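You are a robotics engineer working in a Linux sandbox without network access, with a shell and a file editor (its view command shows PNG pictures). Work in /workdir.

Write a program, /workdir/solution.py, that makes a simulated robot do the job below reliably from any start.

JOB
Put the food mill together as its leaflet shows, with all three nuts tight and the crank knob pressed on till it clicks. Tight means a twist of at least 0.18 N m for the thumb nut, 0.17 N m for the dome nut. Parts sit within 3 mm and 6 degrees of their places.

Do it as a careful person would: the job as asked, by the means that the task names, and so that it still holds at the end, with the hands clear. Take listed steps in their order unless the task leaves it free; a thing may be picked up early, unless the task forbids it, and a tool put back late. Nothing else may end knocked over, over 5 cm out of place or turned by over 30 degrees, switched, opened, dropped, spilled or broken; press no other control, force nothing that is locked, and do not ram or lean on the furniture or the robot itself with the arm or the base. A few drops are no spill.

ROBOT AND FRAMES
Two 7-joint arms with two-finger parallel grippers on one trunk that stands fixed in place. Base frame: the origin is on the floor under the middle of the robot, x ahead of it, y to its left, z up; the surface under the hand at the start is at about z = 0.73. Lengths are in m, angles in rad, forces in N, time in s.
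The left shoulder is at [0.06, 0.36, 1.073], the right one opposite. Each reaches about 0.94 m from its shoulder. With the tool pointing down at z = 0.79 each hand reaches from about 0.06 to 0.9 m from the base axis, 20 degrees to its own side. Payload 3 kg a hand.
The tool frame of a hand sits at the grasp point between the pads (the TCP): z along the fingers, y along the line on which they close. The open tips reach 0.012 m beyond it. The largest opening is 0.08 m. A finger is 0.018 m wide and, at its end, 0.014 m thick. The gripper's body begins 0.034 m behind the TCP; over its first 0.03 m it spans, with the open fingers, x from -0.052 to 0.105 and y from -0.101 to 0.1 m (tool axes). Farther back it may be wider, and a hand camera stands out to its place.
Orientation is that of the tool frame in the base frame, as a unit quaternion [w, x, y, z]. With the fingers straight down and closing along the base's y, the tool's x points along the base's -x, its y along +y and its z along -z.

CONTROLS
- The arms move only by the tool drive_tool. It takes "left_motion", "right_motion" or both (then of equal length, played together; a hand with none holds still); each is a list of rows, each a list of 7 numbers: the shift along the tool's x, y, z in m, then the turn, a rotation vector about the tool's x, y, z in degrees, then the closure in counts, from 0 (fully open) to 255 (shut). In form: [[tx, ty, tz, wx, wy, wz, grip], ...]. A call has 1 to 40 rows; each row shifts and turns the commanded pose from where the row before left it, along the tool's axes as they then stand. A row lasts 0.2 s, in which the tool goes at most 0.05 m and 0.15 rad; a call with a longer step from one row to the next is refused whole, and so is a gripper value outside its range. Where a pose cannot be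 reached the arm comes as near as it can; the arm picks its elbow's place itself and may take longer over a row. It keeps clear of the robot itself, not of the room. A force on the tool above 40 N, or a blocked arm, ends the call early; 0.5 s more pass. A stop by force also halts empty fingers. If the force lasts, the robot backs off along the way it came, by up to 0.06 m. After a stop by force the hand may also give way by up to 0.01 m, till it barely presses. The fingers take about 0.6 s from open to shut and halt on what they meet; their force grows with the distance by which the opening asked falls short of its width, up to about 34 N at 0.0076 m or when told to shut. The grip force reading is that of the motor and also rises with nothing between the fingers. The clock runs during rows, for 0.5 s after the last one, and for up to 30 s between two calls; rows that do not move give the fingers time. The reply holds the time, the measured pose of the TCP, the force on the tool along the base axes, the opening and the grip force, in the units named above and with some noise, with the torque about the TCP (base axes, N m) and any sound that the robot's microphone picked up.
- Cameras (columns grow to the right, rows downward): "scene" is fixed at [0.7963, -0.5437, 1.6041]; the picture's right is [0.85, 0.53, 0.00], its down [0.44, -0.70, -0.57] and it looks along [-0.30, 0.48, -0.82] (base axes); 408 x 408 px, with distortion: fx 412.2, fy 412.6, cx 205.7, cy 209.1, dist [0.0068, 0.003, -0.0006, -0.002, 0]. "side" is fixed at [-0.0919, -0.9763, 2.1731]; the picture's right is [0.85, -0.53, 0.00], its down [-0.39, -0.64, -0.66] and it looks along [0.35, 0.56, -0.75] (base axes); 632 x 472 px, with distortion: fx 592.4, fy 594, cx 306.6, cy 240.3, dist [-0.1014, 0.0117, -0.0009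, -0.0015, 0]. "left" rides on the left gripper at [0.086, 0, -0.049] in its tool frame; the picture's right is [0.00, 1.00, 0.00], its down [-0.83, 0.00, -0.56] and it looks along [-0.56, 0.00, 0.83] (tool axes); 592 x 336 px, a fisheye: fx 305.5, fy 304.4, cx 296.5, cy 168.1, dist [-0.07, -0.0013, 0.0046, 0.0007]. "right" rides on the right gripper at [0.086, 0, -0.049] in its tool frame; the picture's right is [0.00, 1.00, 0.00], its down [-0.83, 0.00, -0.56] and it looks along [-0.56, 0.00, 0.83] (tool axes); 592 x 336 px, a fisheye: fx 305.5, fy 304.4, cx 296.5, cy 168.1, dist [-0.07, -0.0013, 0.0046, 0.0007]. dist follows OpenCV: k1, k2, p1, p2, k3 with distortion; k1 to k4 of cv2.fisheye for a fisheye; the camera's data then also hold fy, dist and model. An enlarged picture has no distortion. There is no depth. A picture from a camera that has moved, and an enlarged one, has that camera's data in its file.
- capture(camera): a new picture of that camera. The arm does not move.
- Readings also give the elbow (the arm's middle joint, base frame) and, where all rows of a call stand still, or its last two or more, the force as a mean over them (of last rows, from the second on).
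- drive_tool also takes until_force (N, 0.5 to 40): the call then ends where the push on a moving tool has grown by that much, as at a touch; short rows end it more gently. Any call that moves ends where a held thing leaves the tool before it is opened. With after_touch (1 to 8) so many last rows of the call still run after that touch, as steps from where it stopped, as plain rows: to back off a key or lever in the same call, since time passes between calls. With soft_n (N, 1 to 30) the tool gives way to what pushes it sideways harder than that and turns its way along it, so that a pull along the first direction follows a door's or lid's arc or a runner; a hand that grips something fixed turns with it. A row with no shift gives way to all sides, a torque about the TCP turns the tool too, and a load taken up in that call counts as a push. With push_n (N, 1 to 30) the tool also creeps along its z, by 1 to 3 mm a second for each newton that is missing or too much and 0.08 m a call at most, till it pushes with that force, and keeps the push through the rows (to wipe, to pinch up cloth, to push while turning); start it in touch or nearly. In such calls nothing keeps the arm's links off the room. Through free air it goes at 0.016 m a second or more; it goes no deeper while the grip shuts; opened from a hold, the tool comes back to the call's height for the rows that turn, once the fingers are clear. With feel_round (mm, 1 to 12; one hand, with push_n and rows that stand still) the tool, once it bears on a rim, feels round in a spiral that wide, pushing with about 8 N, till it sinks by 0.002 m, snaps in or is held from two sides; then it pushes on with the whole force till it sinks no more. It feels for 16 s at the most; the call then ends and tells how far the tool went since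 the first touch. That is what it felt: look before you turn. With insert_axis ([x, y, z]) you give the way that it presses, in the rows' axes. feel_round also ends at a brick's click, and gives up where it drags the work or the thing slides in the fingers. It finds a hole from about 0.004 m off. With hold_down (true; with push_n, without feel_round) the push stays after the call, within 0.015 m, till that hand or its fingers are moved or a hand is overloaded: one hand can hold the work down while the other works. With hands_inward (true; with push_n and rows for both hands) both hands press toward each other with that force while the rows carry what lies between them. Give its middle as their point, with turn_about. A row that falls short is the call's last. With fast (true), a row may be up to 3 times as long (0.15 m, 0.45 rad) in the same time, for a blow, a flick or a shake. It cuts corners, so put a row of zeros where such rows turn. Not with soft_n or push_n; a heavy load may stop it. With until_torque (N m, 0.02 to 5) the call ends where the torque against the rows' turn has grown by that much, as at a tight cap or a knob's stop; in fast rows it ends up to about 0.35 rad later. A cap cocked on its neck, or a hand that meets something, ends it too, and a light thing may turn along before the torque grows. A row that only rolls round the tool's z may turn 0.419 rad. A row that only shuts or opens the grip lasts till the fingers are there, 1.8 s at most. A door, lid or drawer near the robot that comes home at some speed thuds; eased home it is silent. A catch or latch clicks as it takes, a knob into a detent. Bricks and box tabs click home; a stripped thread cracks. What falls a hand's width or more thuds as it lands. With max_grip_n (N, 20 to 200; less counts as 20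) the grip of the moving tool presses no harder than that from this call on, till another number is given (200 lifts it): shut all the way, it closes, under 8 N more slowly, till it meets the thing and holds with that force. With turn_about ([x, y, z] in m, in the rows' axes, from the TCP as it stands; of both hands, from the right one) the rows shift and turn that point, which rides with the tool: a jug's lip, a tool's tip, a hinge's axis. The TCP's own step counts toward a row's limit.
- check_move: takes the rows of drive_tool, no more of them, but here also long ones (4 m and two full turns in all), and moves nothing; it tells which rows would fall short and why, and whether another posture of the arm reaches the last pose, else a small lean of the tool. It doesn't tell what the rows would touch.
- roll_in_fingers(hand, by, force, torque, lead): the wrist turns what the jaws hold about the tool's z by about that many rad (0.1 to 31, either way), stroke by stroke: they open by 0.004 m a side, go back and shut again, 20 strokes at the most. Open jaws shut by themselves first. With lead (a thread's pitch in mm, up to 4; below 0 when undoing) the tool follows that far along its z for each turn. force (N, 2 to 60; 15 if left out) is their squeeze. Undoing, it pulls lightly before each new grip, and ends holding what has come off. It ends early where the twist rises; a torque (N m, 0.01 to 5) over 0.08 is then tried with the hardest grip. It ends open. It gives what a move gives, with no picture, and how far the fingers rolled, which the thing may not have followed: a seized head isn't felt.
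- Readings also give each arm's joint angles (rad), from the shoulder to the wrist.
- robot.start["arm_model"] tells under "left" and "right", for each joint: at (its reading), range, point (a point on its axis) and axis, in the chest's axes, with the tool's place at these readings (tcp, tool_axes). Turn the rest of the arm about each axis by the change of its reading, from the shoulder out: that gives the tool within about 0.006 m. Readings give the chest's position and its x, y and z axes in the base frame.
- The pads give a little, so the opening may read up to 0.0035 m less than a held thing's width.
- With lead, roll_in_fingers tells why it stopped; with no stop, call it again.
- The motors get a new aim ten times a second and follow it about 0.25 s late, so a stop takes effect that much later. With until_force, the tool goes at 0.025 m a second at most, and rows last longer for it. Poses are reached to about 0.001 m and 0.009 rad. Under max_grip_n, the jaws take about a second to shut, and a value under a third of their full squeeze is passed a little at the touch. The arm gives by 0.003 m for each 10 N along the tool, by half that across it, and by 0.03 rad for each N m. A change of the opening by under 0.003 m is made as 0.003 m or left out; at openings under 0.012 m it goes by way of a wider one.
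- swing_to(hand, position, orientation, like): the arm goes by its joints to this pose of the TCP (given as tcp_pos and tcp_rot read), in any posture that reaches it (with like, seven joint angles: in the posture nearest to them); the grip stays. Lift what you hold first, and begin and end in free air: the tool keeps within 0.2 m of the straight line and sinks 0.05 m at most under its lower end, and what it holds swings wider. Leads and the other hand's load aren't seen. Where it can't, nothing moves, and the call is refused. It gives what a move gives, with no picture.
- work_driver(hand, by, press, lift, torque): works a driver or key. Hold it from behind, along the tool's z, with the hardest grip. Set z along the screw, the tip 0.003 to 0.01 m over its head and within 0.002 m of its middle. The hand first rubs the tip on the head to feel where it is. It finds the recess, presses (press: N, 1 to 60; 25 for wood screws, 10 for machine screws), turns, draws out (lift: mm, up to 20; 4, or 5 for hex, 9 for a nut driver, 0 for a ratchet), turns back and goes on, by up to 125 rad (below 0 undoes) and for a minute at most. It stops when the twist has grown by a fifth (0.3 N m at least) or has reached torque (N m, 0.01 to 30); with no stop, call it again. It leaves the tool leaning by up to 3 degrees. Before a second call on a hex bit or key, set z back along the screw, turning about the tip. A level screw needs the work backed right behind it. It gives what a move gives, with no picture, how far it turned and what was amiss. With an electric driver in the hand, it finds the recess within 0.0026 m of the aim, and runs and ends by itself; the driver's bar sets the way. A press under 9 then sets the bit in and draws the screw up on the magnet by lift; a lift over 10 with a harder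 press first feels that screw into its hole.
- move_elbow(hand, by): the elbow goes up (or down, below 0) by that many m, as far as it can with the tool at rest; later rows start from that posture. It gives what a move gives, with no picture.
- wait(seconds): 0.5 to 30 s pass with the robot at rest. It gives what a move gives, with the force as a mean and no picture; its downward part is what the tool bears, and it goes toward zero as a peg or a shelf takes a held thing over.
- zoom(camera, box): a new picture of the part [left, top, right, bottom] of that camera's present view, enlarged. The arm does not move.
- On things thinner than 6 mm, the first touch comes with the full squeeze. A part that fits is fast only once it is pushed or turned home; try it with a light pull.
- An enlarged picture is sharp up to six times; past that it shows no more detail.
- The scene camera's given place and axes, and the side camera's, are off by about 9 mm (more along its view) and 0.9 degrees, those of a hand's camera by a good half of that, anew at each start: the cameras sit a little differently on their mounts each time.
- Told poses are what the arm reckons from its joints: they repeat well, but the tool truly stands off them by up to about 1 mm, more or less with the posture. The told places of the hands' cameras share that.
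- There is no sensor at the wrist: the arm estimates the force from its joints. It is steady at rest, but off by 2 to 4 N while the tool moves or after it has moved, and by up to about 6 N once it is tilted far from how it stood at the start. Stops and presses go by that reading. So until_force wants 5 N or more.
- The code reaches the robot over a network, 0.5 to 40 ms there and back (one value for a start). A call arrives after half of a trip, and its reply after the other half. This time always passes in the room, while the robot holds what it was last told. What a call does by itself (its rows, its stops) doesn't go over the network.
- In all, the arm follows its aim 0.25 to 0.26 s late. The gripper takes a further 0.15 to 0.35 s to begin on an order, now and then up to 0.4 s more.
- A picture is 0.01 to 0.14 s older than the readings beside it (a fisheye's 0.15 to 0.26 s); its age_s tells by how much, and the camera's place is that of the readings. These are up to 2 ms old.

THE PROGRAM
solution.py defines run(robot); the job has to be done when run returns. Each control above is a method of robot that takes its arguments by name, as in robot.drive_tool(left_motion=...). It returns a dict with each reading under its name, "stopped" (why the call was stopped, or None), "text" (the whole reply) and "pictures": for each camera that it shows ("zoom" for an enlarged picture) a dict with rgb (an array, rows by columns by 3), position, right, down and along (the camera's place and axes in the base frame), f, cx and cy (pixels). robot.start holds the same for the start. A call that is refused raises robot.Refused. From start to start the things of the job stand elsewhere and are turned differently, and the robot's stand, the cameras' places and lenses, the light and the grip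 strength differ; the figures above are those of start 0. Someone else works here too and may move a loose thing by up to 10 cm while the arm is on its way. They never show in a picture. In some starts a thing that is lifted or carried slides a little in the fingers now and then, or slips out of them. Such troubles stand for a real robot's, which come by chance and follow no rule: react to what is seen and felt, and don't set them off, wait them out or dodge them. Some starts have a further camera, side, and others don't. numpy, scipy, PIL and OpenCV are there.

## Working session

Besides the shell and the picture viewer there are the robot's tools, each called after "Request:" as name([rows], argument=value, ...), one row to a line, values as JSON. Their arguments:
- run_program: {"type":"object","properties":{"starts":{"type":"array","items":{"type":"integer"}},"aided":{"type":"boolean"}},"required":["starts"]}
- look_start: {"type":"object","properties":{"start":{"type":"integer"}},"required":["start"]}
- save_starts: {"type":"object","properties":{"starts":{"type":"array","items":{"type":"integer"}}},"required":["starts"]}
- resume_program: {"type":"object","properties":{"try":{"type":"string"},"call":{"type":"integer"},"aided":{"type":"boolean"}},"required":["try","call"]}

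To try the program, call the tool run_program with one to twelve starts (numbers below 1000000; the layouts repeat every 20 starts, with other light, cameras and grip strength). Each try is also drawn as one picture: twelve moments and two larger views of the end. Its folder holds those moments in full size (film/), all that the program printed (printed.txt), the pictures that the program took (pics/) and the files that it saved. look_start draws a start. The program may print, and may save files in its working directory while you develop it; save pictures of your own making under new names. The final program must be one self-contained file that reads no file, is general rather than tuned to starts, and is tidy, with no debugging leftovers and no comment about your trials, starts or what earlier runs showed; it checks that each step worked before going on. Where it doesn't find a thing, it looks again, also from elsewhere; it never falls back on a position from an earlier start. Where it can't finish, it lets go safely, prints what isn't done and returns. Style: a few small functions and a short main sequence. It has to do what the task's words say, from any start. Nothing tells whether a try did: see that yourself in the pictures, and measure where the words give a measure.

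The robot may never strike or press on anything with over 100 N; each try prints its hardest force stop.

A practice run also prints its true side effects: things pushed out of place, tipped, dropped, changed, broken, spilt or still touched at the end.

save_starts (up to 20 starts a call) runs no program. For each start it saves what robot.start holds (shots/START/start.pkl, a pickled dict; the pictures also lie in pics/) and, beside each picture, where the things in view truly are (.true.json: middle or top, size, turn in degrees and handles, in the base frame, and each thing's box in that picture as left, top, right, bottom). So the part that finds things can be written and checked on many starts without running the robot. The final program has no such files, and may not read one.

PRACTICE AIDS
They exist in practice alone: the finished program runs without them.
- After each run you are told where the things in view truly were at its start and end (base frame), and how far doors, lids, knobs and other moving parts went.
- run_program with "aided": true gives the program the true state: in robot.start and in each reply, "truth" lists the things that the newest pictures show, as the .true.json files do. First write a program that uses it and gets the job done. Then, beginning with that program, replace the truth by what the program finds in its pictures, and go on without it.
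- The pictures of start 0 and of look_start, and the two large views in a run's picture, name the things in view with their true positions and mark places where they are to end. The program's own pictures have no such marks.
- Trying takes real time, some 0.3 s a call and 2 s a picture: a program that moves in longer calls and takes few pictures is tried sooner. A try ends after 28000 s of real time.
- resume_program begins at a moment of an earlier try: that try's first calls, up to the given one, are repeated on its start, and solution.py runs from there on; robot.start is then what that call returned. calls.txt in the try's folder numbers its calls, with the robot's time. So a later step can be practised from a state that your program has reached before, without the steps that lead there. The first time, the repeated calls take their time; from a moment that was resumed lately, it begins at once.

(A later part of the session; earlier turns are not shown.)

Request:
run_program(starts=[46,50,53,55,57,40,44,49])

```text
start 46: the program ran to its end; ended at 2252 s after 820 calls; force stops 0; side effects: none; picture: runs/022_start46/film.png
truly, at the start (base frame, m): mill hopper middle [0.502, -0.14, 0.799], turned -90.0 degrees; sieve disc middle [0.575, 0.225, 0.757], turned 90.0 degrees; paddle rotor middle [0.575, 0.075, 0.797], turned -90.0 degrees; cross bar middle [0.475, 0.15, 0.751], turned -90.0 degrees; bearing bush middle [0.41, 0.04, 0.747], turned 90.0 degrees; crank arm middle [0.426, 0.313, 0.745], turned 178.0 degrees; thumb nut middle [0.343, 0.286, 0.747], turned -109.0 degrees; thumb nut middle [0.301, 0.202, 0.742], turned 87.0 degrees; dome nut middle [0.282, 0.078, 0.738], turned 79.0 degrees; crank knob middle [0.41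, 0.105, 0.761], turned 90.0 degrees; shaker beaker middle [0.53, 0.37, 0.796], turned -90.0 degrees; sealing ring middle [0.427, 0.375, 0.75], turned 90.0 degrees; mixing wheel middle [0.342, 0.375, 0.754], turned 90.0 degrees; shaker lid middle [0.427, 0.468, 0.766], turned 90.0 degrees; mill parts board middle [0.48, 0.15, 0.744], turned -90.0 degrees; drying board middle [0.387, 0.42, 0.739], turned -90.0 degrees
truly, at the end (base frame, m): mill hopper middle [0.503, -0.14, 0.799], turned -90.0 degrees; sieve disc middle [0.538, -0.139, 0.787], turned 56.0 degrees; paddle rotor middle [0.538, -0.139, 0.835], turned -89.0 degrees; cross bar middle [0.538, -0.14, 0.856], turned -90.0 degrees; bearing bush middle [0.538, -0.139, 0.86], turned 22.0 degrees; crank arm middle [0.426, 0.313, 0.745], turned 178.0 degrees; thumb nut middle [0.537, -0.04, 0.866], turned -110.0 degrees; thumb nut middle [0.539, -0.24, 0.866], turned 108.0 degrees; dome nut middle [0.282, 0.078, 0.738], turned 79.0 degrees; crank knob middle [0.41, 0.105, 0.761], turned 90.0 degrees; shaker lid middle [0.427, 0.468, 0.766], turned 90.0 degrees; spout cap middle [0.342, 0.46, 0.748], turned 90.0 degrees; tea towel middle [0.438, -0.429, 0.759], its own corners [[0.587, -0.384, 0.737], [0.45, -0.407, 0.737], [0.318, -0.503, 0.748], [0.409, -0.442, 0.788]], 19% lying open; mixing wheel middle [0.342, 0.375, 0.754], turned 90.0 degrees; drying board middle [0.387, 0.42, 0.739], turned -90.0 degrees; sealing ring middle [0.427, 0.375, 0.75], turned 90.0 degrees
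Trouble: the thumb nut has been moved.
Trouble: the crank arm is nowhere to be seen.
Trouble: the crank arm is nowhere to be seen.
Trouble: the crank arm is nowhere to be seen.
Trouble: the crank arm is nowhere to be seen.
Trouble: the crank arm is nowhere to be seen.
Trouble: the crank arm is nowhere to be seen.
Trouble: the crank arm is nowhere to be seen.
Giving up: the crank arm could not be fitted. Not fitted: crank arm, dome nut, crank knob

start 50: the program ran to its end; ended at 2117 s after 778 calls; force stops 0; side effects: none; picture: runs/022_start50/film.png
truly, at the start (base frame, m): mill hopper middle [0.477, -0.231, 0.799], turned -90.0 degrees; sieve disc middle [0.575, 0.125, 0.757], turned 90.0 degrees; paddle rotor middle [0.561, 0.002, 0.791], turned -170.0 degrees; cross bar middle [0.475, 0.05, 0.751], turned -90.0 degrees; bearing bush middle [0.421, -0.087, 0.747], turned 101.0 degrees; crank arm middle [0.389, 0.071, 0.758], turned 133.0 degrees; thumb nut middle [0.294, 0.172, 0.737], turned -133.0 degrees; thumb nut middle [0.433, 0.204, 0.742], turned 1.0 degrees; dome nut middle [0.28, 0.086, 0.738], turned 26.0 degrees; crank knob middle [0.427, -0.017, 0.753], turned -55.0 degrees; shaker beaker middle [0.53, 0.27, 0.796], turned -90.0 degrees; tea towel middle [0.438, -0.529, 0.759], its own corners [[0.588, -0.483, 0.737], [0.45, -0.507, 0.737], [0.318, -0.603, 0.748], [0.409, -0.542, 0.788]], 19% lying open; gravy shaker leaflet middle [0.844, 0.27, 0.863], turned -90.0 degrees; wooden tray middle [0.46, -0.505, 0.747], turned -90.0 degrees; food mill leaflet middle [0.777, -0.271, 0.863], turned -95.0 degrees; sealing ring middle [0.427, 0.275, 0.75], turned 90.0 degrees
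truly, at the end (base frame, m): mill hopper middle [0.478, -0.232, 0.799], turned -89.0 degrees; sieve disc middle [0.513, -0.231, 0.787], turned 64.0 degrees; paddle rotor middle [0.513, -0.231, 0.835], turned 92.0 degrees; cross bar middle [0.514, -0.232, 0.856], turned -89.0 degrees; bearing bush middle [0.514, -0.231, 0.86], turned 113.0 degrees; crank arm middle [0.389, 0.071, 0.758], turned 133.0 degrees; thumb nut middle [0.512, -0.131, 0.866], turned -132.0 degrees; thumb nut middle [0.514, -0.331, 0.866], turned -56.0 degrees; dome nut middle [0.28, 0.086, 0.738], turned 26.0 degrees; crank knob middle [0.427, -0.016, 0.753], turned -55.0 degrees; tea towel middle [0.438, -0.529, 0.759], its own corners [[0.588, -0.483, 0.737], [0.45, -0.507, 0.737], [0.318, -0.603, 0.748], [0.409, -0.542, 0.788]], 19% lying open; goat cheese round middle [0.317, 0.573, 0.748], turned 90.0 degrees; shaker lid middle [0.427, 0.368, 0.766], turned 90.0 degrees; spout cap middle [0.342, 0.36, 0.748], turned 90.0 degrees; lamb patty middle [0.417, 0.607, 0.747], turned 90.0 degrees; goat cheese round middle [0.317, 0.639, 0.748], turned 90.0 degrees
Trouble: the fingers met something on the way to the thumb nut.
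Trouble: the fingers met something on the way to the thumb nut.
Trouble: the crank arm is nowhere to be seen.
Trouble: the crank arm is nowhere to be seen.
Trouble: the crank arm is nowhere to be seen.
Trouble: the crank arm is nowhere to be seen.
Trouble: the crank arm is nowhere to be seen.
Trouble: the crank arm is nowhere to be seen.
Trouble: the crank arm is nowhere to be seen.
Giving up: the crank arm could not be fitted. Not fitted: crank arm, dome nut, crank knob

start 53: the program ran to its end; ended at 1753 s after 534 calls; force stops 0; side effects: none; picture: runs/022_start53/film.png
truly, at the start (base frame, m): mill hopper middle [0.527, -0.188, 0.799], turned 97.0 degrees; sieve disc middle [0.675, 0.175, 0.757], turned 90.0 degrees; paddle rotor middle [0.675, 0.025, 0.797], turned -90.0 degrees; cross bar middle [0.575, 0.1, 0.751], turned -90.0 degrees; bearing bush middle [0.528, -0.001, 0.747], turned -24.0 degrees; crank arm middle [0.436, 0.112, 0.755], turned -36.0 degrees; thumb nut middle [0.457, 0.018, 0.747], turned -129.0 degrees; thumb nut middle [0.395, -0.019, 0.737], turned -121.0 degrees; dome nut middle [0.409, 0.254, 0.743], turned -142.0 degrees; crank knob middle [0.51, 0.055, 0.761], turned 90.0 degrees; shaker beaker middle [0.63, 0.32, 0.796], turned -90.0 degrees; sealing ring middle [0.527, 0.325, 0.75], turned 90.0 degrees; shaker lid middle [0.527, 0.418, 0.766], turned 90.0 degrees; drying board middle [0.487, 0.37, 0.739], turned -90.0 degrees; mixing wheel middle [0.442, 0.325, 0.754], turned 90.0 degrees; tea towel middle [0.538, -0.479, 0.759], its own corners [[0.688, -0.433, 0.737], [0.55, -0.457, 0.737], [0.418, -0.553, 0.748], [0.509, -0.492, 0.788]], 19% lying open
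truly, at the end (base frame, m): mill hopper middle [0.527, -0.189, 0.799], turned 97.0 degrees; sieve disc middle [0.494, -0.193, 0.787], turned 89.0 degrees; paddle rotor middle [0.492, -0.193, 0.835], turned -86.0 degrees; cross bar middle [0.493, -0.194, 0.856], turned -83.0 degrees; bearing bush middle [0.492, -0.193, 0.861], turned -46.0 degrees; crank arm middle [0.457, -0.199, 0.882], turned -170.0 degrees; thumb nut middle [0.505, -0.293, 0.866], turned -165.0 degrees; thumb nut middle [0.479, -0.094, 0.866], turned -91.0 degrees; dome nut middle [0.49, -0.193, 0.887], turned 57.0 degrees; crank knob middle [0.423, -0.205, 0.897], turned 82.0 degrees; spout cap middle [0.442, 0.41, 0.748], turned 90.0 degrees; goat cheese round middle [0.417, 0.623, 0.748], turned 90.0 degrees; shaker lid middle [0.527, 0.418, 0.766], turned 90.0 degrees; tea towel middle [0.538, -0.479, 0.759], its own corners [[0.688, -0.433, 0.737], [0.55, -0.457, 0.737], [0.418, -0.553, 0.748], [0.509, -0.492, 0.788]], 19% lying open; mixing wheel middle [0.442, 0.325, 0.754], turned 90.0 degrees; goat cheese round middle [0.417, 0.689, 0.748], turned 90.0 degrees
The food mill is assembled.

start 55: the program ran to its end; ended at 2092 s after 665 calls; force stops 0; side effects: none; picture: runs/022_start55/film.png
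truly, at the start (base frame, m): mill hopper middle [0.57, -0.194, 0.799], turned -86.0 degrees; sieve disc middle [0.675, 0.175, 0.757], turned 90.0 degrees; paddle rotor middle [0.675, 0.025, 0.797], turned -90.0 degrees; cross bar middle [0.575, 0.1, 0.751], turned -90.0 degrees; bearing bush middle [0.51, -0.01, 0.747], turned 90.0 degrees; crank arm middle [0.401, 0.072, 0.745], turned -94.0 degrees; thumb nut middle [0.457, 0.272, 0.743], turned 147.0 degrees; thumb nut middle [0.512, 0.164, 0.747], turned -143.0 degrees; dome nut middle [0.429, -0.012, 0.748], turned 161.0 degrees; crank knob middle [0.529, 0.059, 0.753], turned 161.0 degrees; shaker beaker middle [0.63, 0.32, 0.796], turned -90.0 degrees; sealing ring middle [0.527, 0.325, 0.75], turned 90.0 degrees; mixing wheel middle [0.442, 0.325, 0.754], turned 90.0 degrees; mill parts board middle [0.58, 0.1, 0.744], turned -90.0 degrees; shaker lid middle [0.527, 0.418, 0.766], turned 90.0 degrees; drying board middle [0.487, 0.37, 0.739], turned -90.0 degrees
truly, at the end (base frame, m): mill hopper middle [0.569, -0.197, 0.799], turned -87.0 degrees; sieve disc middle [0.603, -0.196, 0.787], turned 66.0 degrees; paddle rotor middle [0.605, -0.195, 0.835], turned -89.0 degrees; cross bar middle [0.604, -0.195, 0.856], turned -87.0 degrees; bearing bush middle [0.605, -0.194, 0.861], turned 59.0 degrees; crank arm middle [0.641, -0.19, 0.882], turned 7.0 degrees; thumb nut middle [0.61, -0.295, 0.866], turned -173.0 degrees; thumb nut middle [0.599, -0.096, 0.866], turned 170.0 degrees; dome nut middle [0.607, -0.194, 0.887], turned 107.0 degrees; crank knob middle [0.676, -0.186, 0.896], turned 26.0 degrees; spout cap middle [0.442, 0.41, 0.748], turned 90.0 degrees; goat cheese round middle [0.417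, 0.623, 0.748], turned 90.0 degrees; shaker lid middle [0.527, 0.418, 0.766], turned 90.0 degrees; tea towel middle [0.538, -0.479, 0.759], its own corners [[0.687, -0.434, 0.737], [0.55, -0.457, 0.737], [0.418, -0.553, 0.748], [0.509, -0.492, 0.788]], 19% lying open; goat cheese round middle [0.417, 0.689, 0.748], turned 90.0 degrees; mixing wheel middle [0.442, 0.325, 0.754], turned 90.0 degrees
Trouble: the sieve disc has slipped out of the fingers.
Trouble: the thumb nut has been moved.
The food mill is assembled.

start 57: the program ran to its end; ended at 2006 s after 712 calls; force stops 0; side effects: none; picture: runs/022_start57/film.png
truly, at the start (base frame, m): mill hopper middle [0.444, -0.246, 0.799], turned 95.0 degrees; sieve disc middle [0.525, 0.125, 0.757], turned 90.0 degrees; paddle rotor middle [0.525, -0.025, 0.797], turned -90.0 degrees; cross bar middle [0.425, 0.05, 0.751], turned -90.0 degrees; bearing bush middle [0.358, -0.093, 0.747], turned -10.0 degrees; crank arm middle [0.313, 0.193, 0.755], turned 6.0 degrees; thumb nut middle [0.307, -0.051, 0.747], turned -166.0 degrees; thumb nut middle [0.455, 0.211, 0.737], turned 89.0 degrees; dome nut middle [0.255, 0.116, 0.744], turned -95.0 degrees; crank knob middle [0.362, -0.025, 0.753], turned -1.0 degrees; tea towel middle [0.388, -0.529, 0.759], its own corners [[0.538, -0.484, 0.737], [0.4, -0.507, 0.737], [0.268, -0.603, 0.748], [0.359, -0.542, 0.788]], 19% lying open; wooden tray middle [0.41, -0.505, 0.747], turned -90.0 degrees; mill parts board middle [0.43, 0.05, 0.744], turned -90.0 degrees; food mill leaflet middle [0.765, -0.22, 0.863], turned -93.0 degrees; shaker beaker middle [0.48, 0.27, 0.796], turned -90.0 degrees
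truly, at the end (base frame, m): mill hopper middle [0.443, -0.243, 0.799], turned 95.0 degrees; sieve disc middle [0.408, -0.246, 0.787], turned 60.0 degrees; paddle rotor middle [0.408, -0.247, 0.835], turned -84.0 degrees; cross bar middle [0.408, -0.247, 0.856], turned -85.0 degrees; bearing bush middle [0.408, -0.247, 0.86], turned 89.0 degrees; crank arm middle [0.372, -0.25, 0.88], turned -174.0 degrees; thumb nut middle [0.416, -0.346, 0.866], turned -172.0 degrees; thumb nut middle [0.398, -0.147, 0.866], turned 55.0 degrees; dome nut middle [0.479, 0.004, 0.752], turned 120.0 degrees; crank knob middle [0.362, -0.025, 0.753], turned -1.0 degrees; tea towel middle [0.388, -0.529, 0.759], its own corners [[0.538, -0.484, 0.737], [0.4, -0.507, 0.737], [0.268, -0.603, 0.748], [0.359, -0.542, 0.788]], 19% lying open; shaker lid middle [0.377, 0.368, 0.766], turned 90.0 degrees; goat cheese round middle [0.267, 0.573, 0.748], turned 90.0 degrees; wooden tray middle [0.41, -0.505, 0.747], turned -90.0 degrees; lamb patty middle [0.367, 0.607, 0.747], turned 90.0 degrees; spout cap middle [0.292, 0.36, 0.748], turned 90.0 degrees
Trouble: the fingers met something on the way to the thumb nut.
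Trouble: the dome nut is nowhere to be seen.
Trouble: the fingers met something on the way to the dome nut.
Trouble: the fingers met something on the way to the dome nut.
Trouble: the fingers met something on the way to the dome nut.
Trouble: the fingers met something on the way to the dome nut.
Trouble: the dome nut is nowhere to be seen.
Trouble: the dome nut is nowhere to be seen.
Giving up: the dome nut could not be fitted. Not fitted: dome nut, crank knob

start 40: the program ran to its end; ended at 1788 s after 538 calls; force stops 0; side effects: none; picture: runs/022_start40/film.png
truly, at the start (base frame, m): mill hopper middle [0.581, -0.252, 0.799], turned -91.0 degrees; sieve disc middle [0.675, 0.125, 0.757], turned 90.0 degrees; paddle rotor middle [0.675, -0.025, 0.797], turned -90.0 degrees; cross bar middle [0.575, 0.05, 0.751], turned -90.0 degrees; bearing bush middle [0.51, -0.06, 0.747], turned 90.0 degrees; crank arm middle [0.51, 0.121, 0.763], turned -90.0 degrees; thumb nut middle [0.405, 0.186, 0.74], turned 80.0 degrees; thumb nut middle [0.399, 0.082, 0.737], turned -122.0 degrees; dome nut middle [0.464, 0.161, 0.748], turned -122.0 degrees; crank knob middle [0.531, 0.001, 0.753], turned -87.0 degrees; shaker beaker middle [0.63, 0.27, 0.796], turned -90.0 degrees; sealing ring middle [0.527, 0.275, 0.75], turned 90.0 degrees; shaker lid middle [0.527, 0.368, 0.766], turned 90.0 degrees; mixing wheel middle [0.442, 0.275, 0.754], turned 90.0 degrees; drying board middle [0.487, 0.32, 0.739], turned -90.0 degrees; spout cap middle [0.442, 0.36, 0.748], turned 90.0 degrees
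truly, at the end (base frame, m): mill hopper middle [0.583, -0.254, 0.799], turned -92.0 degrees; sieve disc middle [0.617, -0.256, 0.787], turned 64.0 degrees; paddle rotor middle [0.619, -0.256, 0.835], turned -92.0 degrees; cross bar middle [0.619, -0.256, 0.856], turned -91.0 degrees; bearing bush middle [0.62, -0.256, 0.861], turned 17.0 degrees; crank arm middle [0.655, -0.254, 0.882], turned 3.0 degrees; thumb nut middle [0.615, -0.355, 0.866], turned -87.0 degrees; thumb nut middle [0.622, -0.156, 0.866], turned -112.0 degrees; dome nut middle [0.622, -0.255, 0.887], turned 135.0 degrees; crank knob middle [0.69, -0.252, 0.896], turned -146.0 degrees; goat cheese round middle [0.417, 0.573, 0.748], turned 90.0 degrees; goat cheese round middle [0.417, 0.639, 0.748], turned 90.0 degrees; spout cap middle [0.442, 0.36, 0.748], turned 90.0 degrees; tea towel middle [0.538, -0.529, 0.759], its own corners [[0.688, -0.483, 0.737], [0.55, -0.507, 0.737], [0.418, -0.603, 0.748], [0.509, -0.542, 0.788]], 19% lying open; shaker lid middle [0.527, 0.368, 0.766], turned 90.0 degrees; lamb patty middle [0.517, 0.607, 0.747], turned 90.0 degrees
The food mill is assembled.

start 44: the program ran to its end; ended at 1823 s after 566 calls; force stops 0; side effects: none; picture: runs/022_start44/film.png
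truly, at the start (base frame, m): mill hopper middle [0.614, -0.242, 0.799], turned -90.0 degrees; sieve disc middle [0.723, 0.126, 0.757], turned 90.0 degrees; paddle rotor middle [0.723, -0.024, 0.797], turned -90.0 degrees; cross bar middle [0.623, 0.051, 0.751], turned -90.0 degrees; bearing bush middle [0.558, -0.059, 0.747], turned 90.0 degrees; crank arm middle [0.585, 0.217, 0.755], turned 40.0 degrees; thumb nut middle [0.443, 0.183, 0.737], turned 133.0 degrees; thumb nut middle [0.486, 0.103, 0.747], turned -98.0 degrees; dome nut middle [0.472, 0.008, 0.748], turned 110.0 degrees; crank knob middle [0.558, 0.006, 0.761], turned 90.0 degrees; tea towel middle [0.588, -0.529, 0.759], its own corners [[0.738, -0.483, 0.737], [0.6, -0.507, 0.737], [0.468, -0.603, 0.748], [0.559, -0.542, 0.788]], 19% lying open; shaker beaker middle [0.68, 0.27, 0.796], turned -90.0 degrees; wooden tray middle [0.61, -0.505, 0.747], turned -90.0 degrees; sealing ring middle [0.575, 0.276, 0.75], turned 90.0 degrees; mixing wheel middle [0.49, 0.276, 0.754], turned 90.0 degrees; mill parts board middle [0.628, 0.051, 0.744], turned -90.0 degrees
truly, at the end (base frame, m): mill hopper middle [0.613, -0.243, 0.799], turned -90.0 degrees; sieve disc middle [0.647, -0.244, 0.787], turned -59.0 degrees; paddle rotor middle [0.65, -0.243, 0.835], turned -94.0 degrees; cross bar middle [0.649, -0.243, 0.856], turned -90.0 degrees; bearing bush middle [0.651, -0.243, 0.861], turned 90.0 degrees; crank arm middle [0.686, -0.243, 0.882], turned 1.0 degrees; thumb nut middle [0.648, -0.343, 0.866], turned 118.0 degrees; thumb nut middle [0.649, -0.143, 0.866], turned -129.0 degrees; dome nut middle [0.653, -0.243, 0.887], turned 64.0 degrees; crank knob middle [0.721, -0.242, 0.896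], turned 61.0 degrees; goat cheese round middle [0.467, 0.573, 0.748], turned 90.0 degrees; goat cheese round middle [0.467, 0.639, 0.748], turned 90.0 degrees; spout cap middle [0.49, 0.361, 0.748], turned 90.0 degrees; tea towel middle [0.588, -0.529, 0.759], its own corners [[0.738, -0.483, 0.737], [0.6, -0.507, 0.737], [0.468, -0.603, 0.748], [0.559, -0.542, 0.788]], 19% lying open; goat cheese round middle [0.467, 0.705, 0.748], turned 90.0 degrees; shaker lid middle [0.575, 0.369, 0.766], turned 90.0 degrees
Trouble: the bearing bush has been moved.
Trouble: the fingers met something on the way to the thumb nut.
The food mill is assembled.

start 49: the program ran to its end; ended at 855 s after 332 calls; force stops 0; side effects: none; picture: runs/022_start49/film.png
truly, at the start (base frame, m): mill hopper middle [0.609, -0.174, 0.799], turned -83.0 degrees; sieve disc middle [0.719, 0.201, 0.757], turned 91.0 degrees; paddle rotor middle [0.722, 0.051, 0.797], turned -89.0 degrees; cross bar middle [0.621, 0.124, 0.751], turned -89.0 degrees; bearing bush middle [0.558, 0.012, 0.747], turned 91.0 degrees; crank arm middle [0.579, 0.293, 0.745], turned 7.0 degrees; thumb nut middle [0.508, 0.038, 0.747], turned 30.0 degrees; thumb nut middle [0.453, 0.051, 0.74], turned 21.0 degrees; dome nut middle [0.549, 0.12, 0.748], turned -170.0 degrees; crank knob middle [0.558, 0.068, 0.753], turned 42.0 degrees; shaker beaker middle [0.68, 0.32, 0.796], turned -90.0 degrees; mill parts board middle [0.626, 0.124, 0.744], turned -89.0 degrees; sealing ring middle [0.568, 0.348, 0.75], turned 91.0 degrees; mixing wheel middle [0.483, 0.346, 0.754], turned 91.0 degrees; drying board middle [0.527, 0.392, 0.739], turned -89.0 degrees; tea towel middle [0.588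, -0.479, 0.759], its own corners [[0.738, -0.433, 0.737], [0.6, -0.457, 0.737], [0.468, -0.553, 0.748], [0.559, -0.492, 0.788]], 19% lying open
truly, at the end (base frame, m): mill hopper middle [0.609, -0.174, 0.799], turned -83.0 degrees; sieve disc middle [0.693, -0.035, 0.74], turned -133.0 degrees; paddle rotor middle [0.722, 0.051, 0.797], turned -93.0 degrees; cross bar middle [0.621, 0.124, 0.751], turned -89.0 degrees; bearing bush middle [0.558, 0.012, 0.747], turned 91.0 degrees; crank arm middle [0.579, 0.293, 0.745], turned 7.0 degrees; thumb nut middle [0.508, 0.038, 0.747], turned 30.0 degrees; thumb nut middle [0.453, 0.051, 0.74], turned 21.0 degrees; dome nut middle [0.549, 0.12, 0.748], turned -170.0 degrees; crank knob middle [0.562, 0.063, 0.753], turned -34.0 degrees; spout cap middle [0.482, 0.431, 0.748], turned 91.0 degrees; goat cheese round middle [0.467, 0.623, 0.748], turned 90.0 degrees; mixing wheel middle [0.483, 0.346, 0.754], turned 91.0 degrees; shaker lid middle [0.566, 0.441, 0.766], turned 91.0 degrees; goat cheese round middle [0.467, 0.689, 0.748], turned 90.0 degrees; tea towel middle [0.588, -0.479, 0.759], its own corners [[0.738, -0.433, 0.737], [0.6, -0.457, 0.737], [0.468, -0.553, 0.748], [0.559, -0.492, 0.788]], 19% lying open
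Trouble: the sieve disc has slipped out of the fingers.
Trouble: the sieve disc has slipped out of the fingers.
Trouble: the sieve disc is nowhere to be seen.
Trouble: the sieve disc is nowhere to be seen.
Trouble: the sieve disc is nowhere to be seen.
Trouble: the sieve disc is nowhere to be seen.
Trouble: the sieve disc is nowhere to be seen.
Giving up: the sieve disc could not be fitted. Not fitted: sieve disc, paddle rotor, cross bar, bearing bush, thumb nut, thumb nut, crank arm, dome nut, crank knob
```

```bash
cd /workdir && cat dev/lg.sh; dev/lg.sh 022_start46 "crank|TROUBLE|board" 220 | head -50; echo; dev/lg.sh 022_start50 "crank|TROUBLE|board" 220 | head -40
```

```text
#!/bin/bash
# lg.sh run_start pattern
grep -E "${2:-.}" /workdir/runs/$1/log.txt | sed -E 's/ +/ /g; s/\[ /[/g; s/ \]/]/g; s/([0-9]\.[0-9])[0-9]/\1/g; s/stopped in row//; s/the force on the tool changed by as much as was asked.*/FORCE/' | cut -c1-${3:-170}
[55] board [480.3 150.4 739.2]/[-0. 0. 0.] 0.6
[458] TROUBLE the thumb nut has been moved
[532] board [479.7 150.6 739.0]/[-0. -0. 0.] 0.8
[1206] sightings crank arm [(0.5, 750, 364, 744), (0.5, 752, 239, 738), (0.4, 591, 1, 742)]
[1241] inspect crank arm [748.8 376.2 735.2]/[69.6 69. 66.7] 0.4 tilt 90.6 [750.0 363.6 744.3]/[67.8 69. 77.4] #66
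[1250] inspect crank arm [760.6 244.4 729.7]/[70.9 67.7 72.6] 0.4 tilt 89.3 [752.3 238.5 737.5]/[-74.2 60.2 -65.3] #67
[1305] board [479.7 150.5 739.1]/[-0. -0. 0.] 0.8
[1305] sightings crank arm [(0.5, 750, 440, 744), (0.5, 750, 363, 745), (0.5, 749, 250, 746)]
[1339] inspect crank arm [742.3 421.2 743.6]/[67.3 69. 61.4] 0.4 tilt 90.2 [749.9 439.7 744.4]/[-60.9 65.6 -60.2] #69
[1349] inspect crank arm [749.2 365.2 750.0]/[67.8 69.1 69.6] 0.5 tilt 88.9 [750.0 362.7 745.5]/[68.9 70.6 73.6] #70
[1358] inspect crank arm [759.4 234.1 735.6]/[-17.5 21. -88.3] 0.4 tilt 24.7 [748.6 249.8 746.0]/[72.5 73.5 88.] #71
[1358] TROUBLE the crank arm is nowhere to be seen
[1390] inspect crank arm [749.8 434.4 738.9]/[-74.8 62. -64.] 0.2 tilt 90.3 [749.9 439.7 744.4]/[-60.9 65.6 -60.2] #74
[1399] inspect crank arm [755.5 370.5 738.5]/[-69.9 67.3 -71.5] 0.4 tilt 88.6 [750.0 362.7 745.5]/[68.9 70.6 73.6] #75
[1453] board [479.7 150.6 739.0]/[-0. -0. 0.] 0.8
[1453] sightings crank arm [(0.5, 758, 273, 737), (0.5, 748, 447, 746), (0.4, 751, 385, 737)]
[1487] inspect crank arm [757.3 274.1 719.8]/[-65.7 63.7 -73.2] 0.4 tilt 83.6 [757.6 273.1 736.7]/[66.8 62.2 62.9] #77
[1496] inspect crank arm [738.9 430.5 736.0]/[-69.3 -71.2 67.2] 0.4 tilt 91.6 [748.2 446.5 746.2]/[-60.4 66.2 -54.5] #78
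[1506] inspect crank arm [746.4 362.8 739.5]/[-65.9 63.8 -73.7] 0.5 tilt 83.6 [750.9 384.6 736.9]/[73. 61.7 60.9] #79
[1506] TROUBLE the crank arm is nowhere to be seen
[1537] inspect crank arm [750.7 281.6 730.4]/[66.3 65. 70.9] 0.4 tilt 85.2 [757.6 273.1 736.7]/[66.8 62.2 62.9] #82
[1547] inspect crank arm [747.1 428.9 738.2]/[-66.4 64. -73.6] 0.5 tilt 84.1 [748.2 446.5 746.2]/[-60.4 66.2 -54.5] #83
[1602] board [479.6 150.4 739.0]/[-0. -0. 0.] 0.8
[1602] sightings crank arm [(0.5, 751, 210, 743), (0.5, 746, 275, 737), (0.4, 748, 440, 746)]
[1634] inspect crank arm [755.6 213.9 739.9]/[-67.8 65.3 -73.1] 0.4 tilt 85.8 [750.8 210.4 743.4]/[66.5 70.3 73.4] #85
[1643] inspect crank arm [740.6 256.3 737.4]/[-67. -70.3 76.6] 0.3 tilt 87.6 [745.5 275.2 736.5]/[69.4 -73.4 -72.2] #86
[1653] inspect crank arm [746.9 430.1 738.5]/[66.1 63.9 73.4] 0.5 tilt 83.9 [748.2 439.8 745.5]/[-63.8 67.7 -53.9] #87
[1653] TROUBLE the crank arm is nowhere to be seen
[1685] inspect crank arm [749.0 214.3 731.3]/[-75.1 72.9 -66.6] 0.5 tilt 96.4 [750.8 210.4 743.4]/[66.5 70.3 73.4] #90
[1694] inspect crank arm [761.8 254.5 725.9]/[-74.7 67.7 -76.9] 0.4 tilt 90.6 [745.5 275.2 736.5]/[69.4 -73.4 -72.2] #91
[1748] board [479.5 150.5 739.1]/[-0. -0. -0.] 0.8
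[1748] sightings crank arm [(0.5, 749, 434, 746), (0.5, 752, 249, 741), (0.5, 750, 366, 745)]
[1782] inspect crank arm [747.6 454.4 737.0]/[69.2 71.9 72.1] 0.3 tilt 90.9 [748.6 434.4 745.7]/[-52.4 61.7 -57.8] #93
[1792] inspect crank arm [750.6 261.4 746.0]/[73.8 71.4 68.4] 0.5 tilt 94.2 [752.4 249.4 741.0]/[65.6 66.3 83.5] #94
[1802] inspect crank arm [755.5 369.3 740.0]/[64.5 63.7 75.7] 0.4 tilt 82.3 [749.7 365.7 745.2]/[66.9 68.2 76.7] #95
[1802] TROUBLE the crank arm is nowhere to be seen
[1833] inspect crank arm [750.4 433.9 737.2]/[-73.5 62.7 -60.] 0.3 tilt 90.6 [748.6 434.4 745.7]/[-52.4 61.7 -57.8] #98
[1843] inspect crank arm [754.2 255.2 743.3]/[66.5 64.5 72.9] 0.4 tilt 84.6 [752.4 249.4 741.0]/[65.6 66.3 83.5] #99
[1897] board [479.4 150.4 739.0]/[-0. -0. -0.] 0.8
[1897] sightings crank arm [(0.5, 755, 275, 738), (0.4, 745, 441, 742), (0.4, 747, 384, 743)]
[1930] inspect crank arm [756.1 255.9 738.1]/[-71.6 67. -72.9] 0.4 tilt 89.2 [755.0 274.7 738.1]/[-70.6 72. -74.2] #101
[1939] inspect crank arm [745.0 423.7 739.4]/[-67.8 66.5 -70.1] 0.4 tilt 87.2 [745.2 440.7 741.8]/[-56.1 79.6 -62.1] #102
[1948] inspect crank arm [754.2 385.4 722.4]/[-80. 71.3 -82.3] 0.4 tilt 94.2 [746.8 383.9 743.4]/[19.8 21.1 78.9] #103
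[1948] TROUBLE the crank arm is nowhere to be seen
[1979] inspect crank arm [757.4 277.6 717.3]/[65.9 71.1 50.2] 0.4 tilt 92.6 [755.0 274.7 738.1]/[-70.6 72. -74.2] #106
[1989] inspect crank arm [744.4 430.1 742.7]/[65.8 63.7 73.4] 0.5 tilt 83.6 [745.2 440.7 741.8]/[-56.1 79.6 -62.1] #107
[2043] board [479.5 150.4 739.1]/[-0. 0. 0.] 0.8
[2043] sightings crank arm [(0.6, 743, 443, 739), (0.5, 753, 385, 740), (0.5, 751, 211, 744)]
[2073] inspect crank arm [755.2 433.3 723.2]/[68.7 68. 66.6] 0.4 tilt 89.4 [742.8 443.0 739.1]/[73.9 -70. -68.9] #109
[2083] inspect crank arm [742.2 398.0 727.5]/[-54.8 -75. 66.6] 0.4 tilt 86.1 [752.7 385.1 740.0]/[64.9 67. 76.2] #110

[54] board [481.5 50.1 739.5]/[-0. 0. 0.] 0.6
[457] TROUBLE the fingers met something on the way to the thumb nut
[491] TROUBLE the fingers met something on the way to the thumb nut
[1089] sightings crank arm [(0.6, 749, 333, 742), (0.5, 753, 266, 742), (0.5, 751, 113, 747)]
[1124] inspect crank arm [759.9 327.9 736.8]/[-15. 16.3 -89.1] 0.3 tilt 20.0 [749.3 333.1 742.2]/[53.9 54.4 79.1] #63
[1134] inspect crank arm [750.9 263.2 735.6]/[-67.3 73.6 -71.9] 0.3 tilt 90.9 [752.6 266.1 741.9]/[61.7 69.8 65.5] #64
[1184] board [480.6 50.1 739.5]/[-0. -0. 0.1] 0.8
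[1184] sightings crank arm [(0.6, 749, 331, 743), (0.6, 753, 112, 739), (0.5, 752, 267, 744)]
[1220] inspect crank arm [745.6 331.3 750.5]/[50.4 49.4 81.3] 0.4 tilt 63.9 [749.1 330.5 743.2]/[53.5 52.8 80.3] #66
[1230] inspect crank arm [759.0 125.0 716.6]/[66.6 64.9 73.1] 0.4 tilt 84.8 [753.0 112.1 739.0]/[67.6 66.7 70.] #67
[1240] inspect crank arm [752.3 265.2 744.1]/[-73.4 70.9 -68.5] 0.5 tilt 93.6 [752.2 266.5 743.5]/[58.8 72.2 59.9] #68
[1240] TROUBLE the crank arm is nowhere to be seen
[1270] inspect crank arm [750.8 330.4 735.3]/[68.5 73.7 71.6] 0.3 tilt 91.7 [749.1 330.5 743.2]/[53.5 52.8 80.3] #71
[1280] inspect crank arm [754.7 111.4 726.4]/[64.2 62. 75.2] 0.5 tilt 81.2 [753.0 112.1 739.0]/[67.6 66.7 70.] #72
[1334] board [480.6 50.0 739.6]/[-0. -0. 0.1] 0.8
[1334] sightings crank arm [(0.6, 753, 108, 740), (0.5, 752, 273, 745), (0.5, 747, 332, 740)]
[1367] inspect crank arm [762.5 110.6 708.4]/[-66.5 63.6 -73.7] 0.5 tilt 83.9 [753.2 107.9 740.3]/[-68.2 65.5 -73.6] #74
[1376] inspect crank arm [748.9 262.5 736.4]/[68.1 67. 70.2] 0.4 tilt 87.6 [752.2 272.8 744.6]/[58.3 71.9 60.3] #75
[1386] inspect crank arm [751.7 314.9 732.3]/[68.1 67. 71.7] 0.5 tilt 87.3 [746.6 331.9 740.0]/[67. 66.1 57.4] #76
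[1386] TROUBLE the crank arm is nowhere to be seen
[1417] inspect crank arm [759.0 122.7 716.5]/[-67.7 64.5 -73.5] 0.5 tilt 85.2 [753.2 107.9 740.3]/[-68.2 65.5 -73.6] #79
[1426] inspect crank arm [752.2 265.7 745.5]/[72. 70.3 68.7] 0.5 tilt 92.4 [752.2 272.8 744.6]/[58.3 71.9 60.3] #80
[1476] board [480.6 50.0 739.5]/[-0. -0. 0.1] 0.8
[1476] sightings crank arm [(0.6, 753, 112, 743), (0.5, 752, 265, 744), (0.5, 749, 422, 739)]
[1509] inspect crank arm [752.6 103.6 727.3]/[-79.8 65.7 -87.] 0.4 tilt 89.9 [753.2 112.3 742.6]/[66.7 69.9 67.9] #82
[1519] inspect crank arm [748.3 283.2 739.9]/[67.9 67.3 69.8] 0.4 tilt 87.8 [752.3 264.8 744.1]/[59.1 71.5 61.1] #83
[1528] inspect crank arm [741.3 423.0 732.7]/[69.2 -71.1 -66.9] 0.4 tilt 91.6 [748.7 421.6 739.4]/[62.6 60.8 75.2] #84
[1528] TROUBLE the crank arm is nowhere to be seen
[1560] inspect crank arm [758.3 112.9 718.2]/[-61.5 67.8 -64.4] 0.4 tilt 85.3 [753.2 112.3 742.6]/[66.7 69.9 67.9] #87
[1569] inspect crank arm [752.1 282.8 736.5]/[73.2 61.1 64.5] 0.3 tilt 88.7 [752.3 264.8 744.1]/[59.1 71.5 61.1] #88
[1619] board [480.7 49.7 739.5]/[-0. -0. 0.1] 0.8
[1619] sightings crank arm [(0.6, 753, 112, 741), (0.5, 752, 177, 745), (0.4, 753, 272, 733)]
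[1651] inspect crank arm [750.0 114.4 732.6]/[-71.6 69.4 -68.7] 0.4 tilt 91.6 [753.1 111.8 740.5]/[-68.3 65.9 -73.4] #90
[1660] inspect crank arm [757.8 175.6 740.5]/[-12.1 15.4 -89.1] 0.4 tilt 17.6 [752.4 176.5 745.1]/[-57.6 71.4 -60.4] #91
[1669] inspect crank arm [749.1 289.4 738.5]/[66.8 65. 73.3] 0.5 tilt 85.0 [752.8 271.5 732.8]/[70.1 66.7 72.1] #92
[1669] TROUBLE the crank arm is nowhere to be seen
[1702] inspect crank arm [758.8 112. 717.5]/[-67. 63.8 -73.8] 0.4 tilt 84.3 [753.1 111.8 740.5]/[-68.3 65.9 -73.4] #95
[1711] inspect crank arm [753.3 176.0 744.6]/[-64.9 74.8 -59.5] 0.3 tilt 92.9 [752.4 176.5 745.1]/[-57.6 71.4 -60.4] #96
[1761] board [480.6 49.9 739.5]/[-0. -0. 0.1] 0.8
[1761] sightings crank arm [(0.6, 753, 112, 740), (0.6, 753, 142, 741), (0.4, 752, 277, 733)]
```

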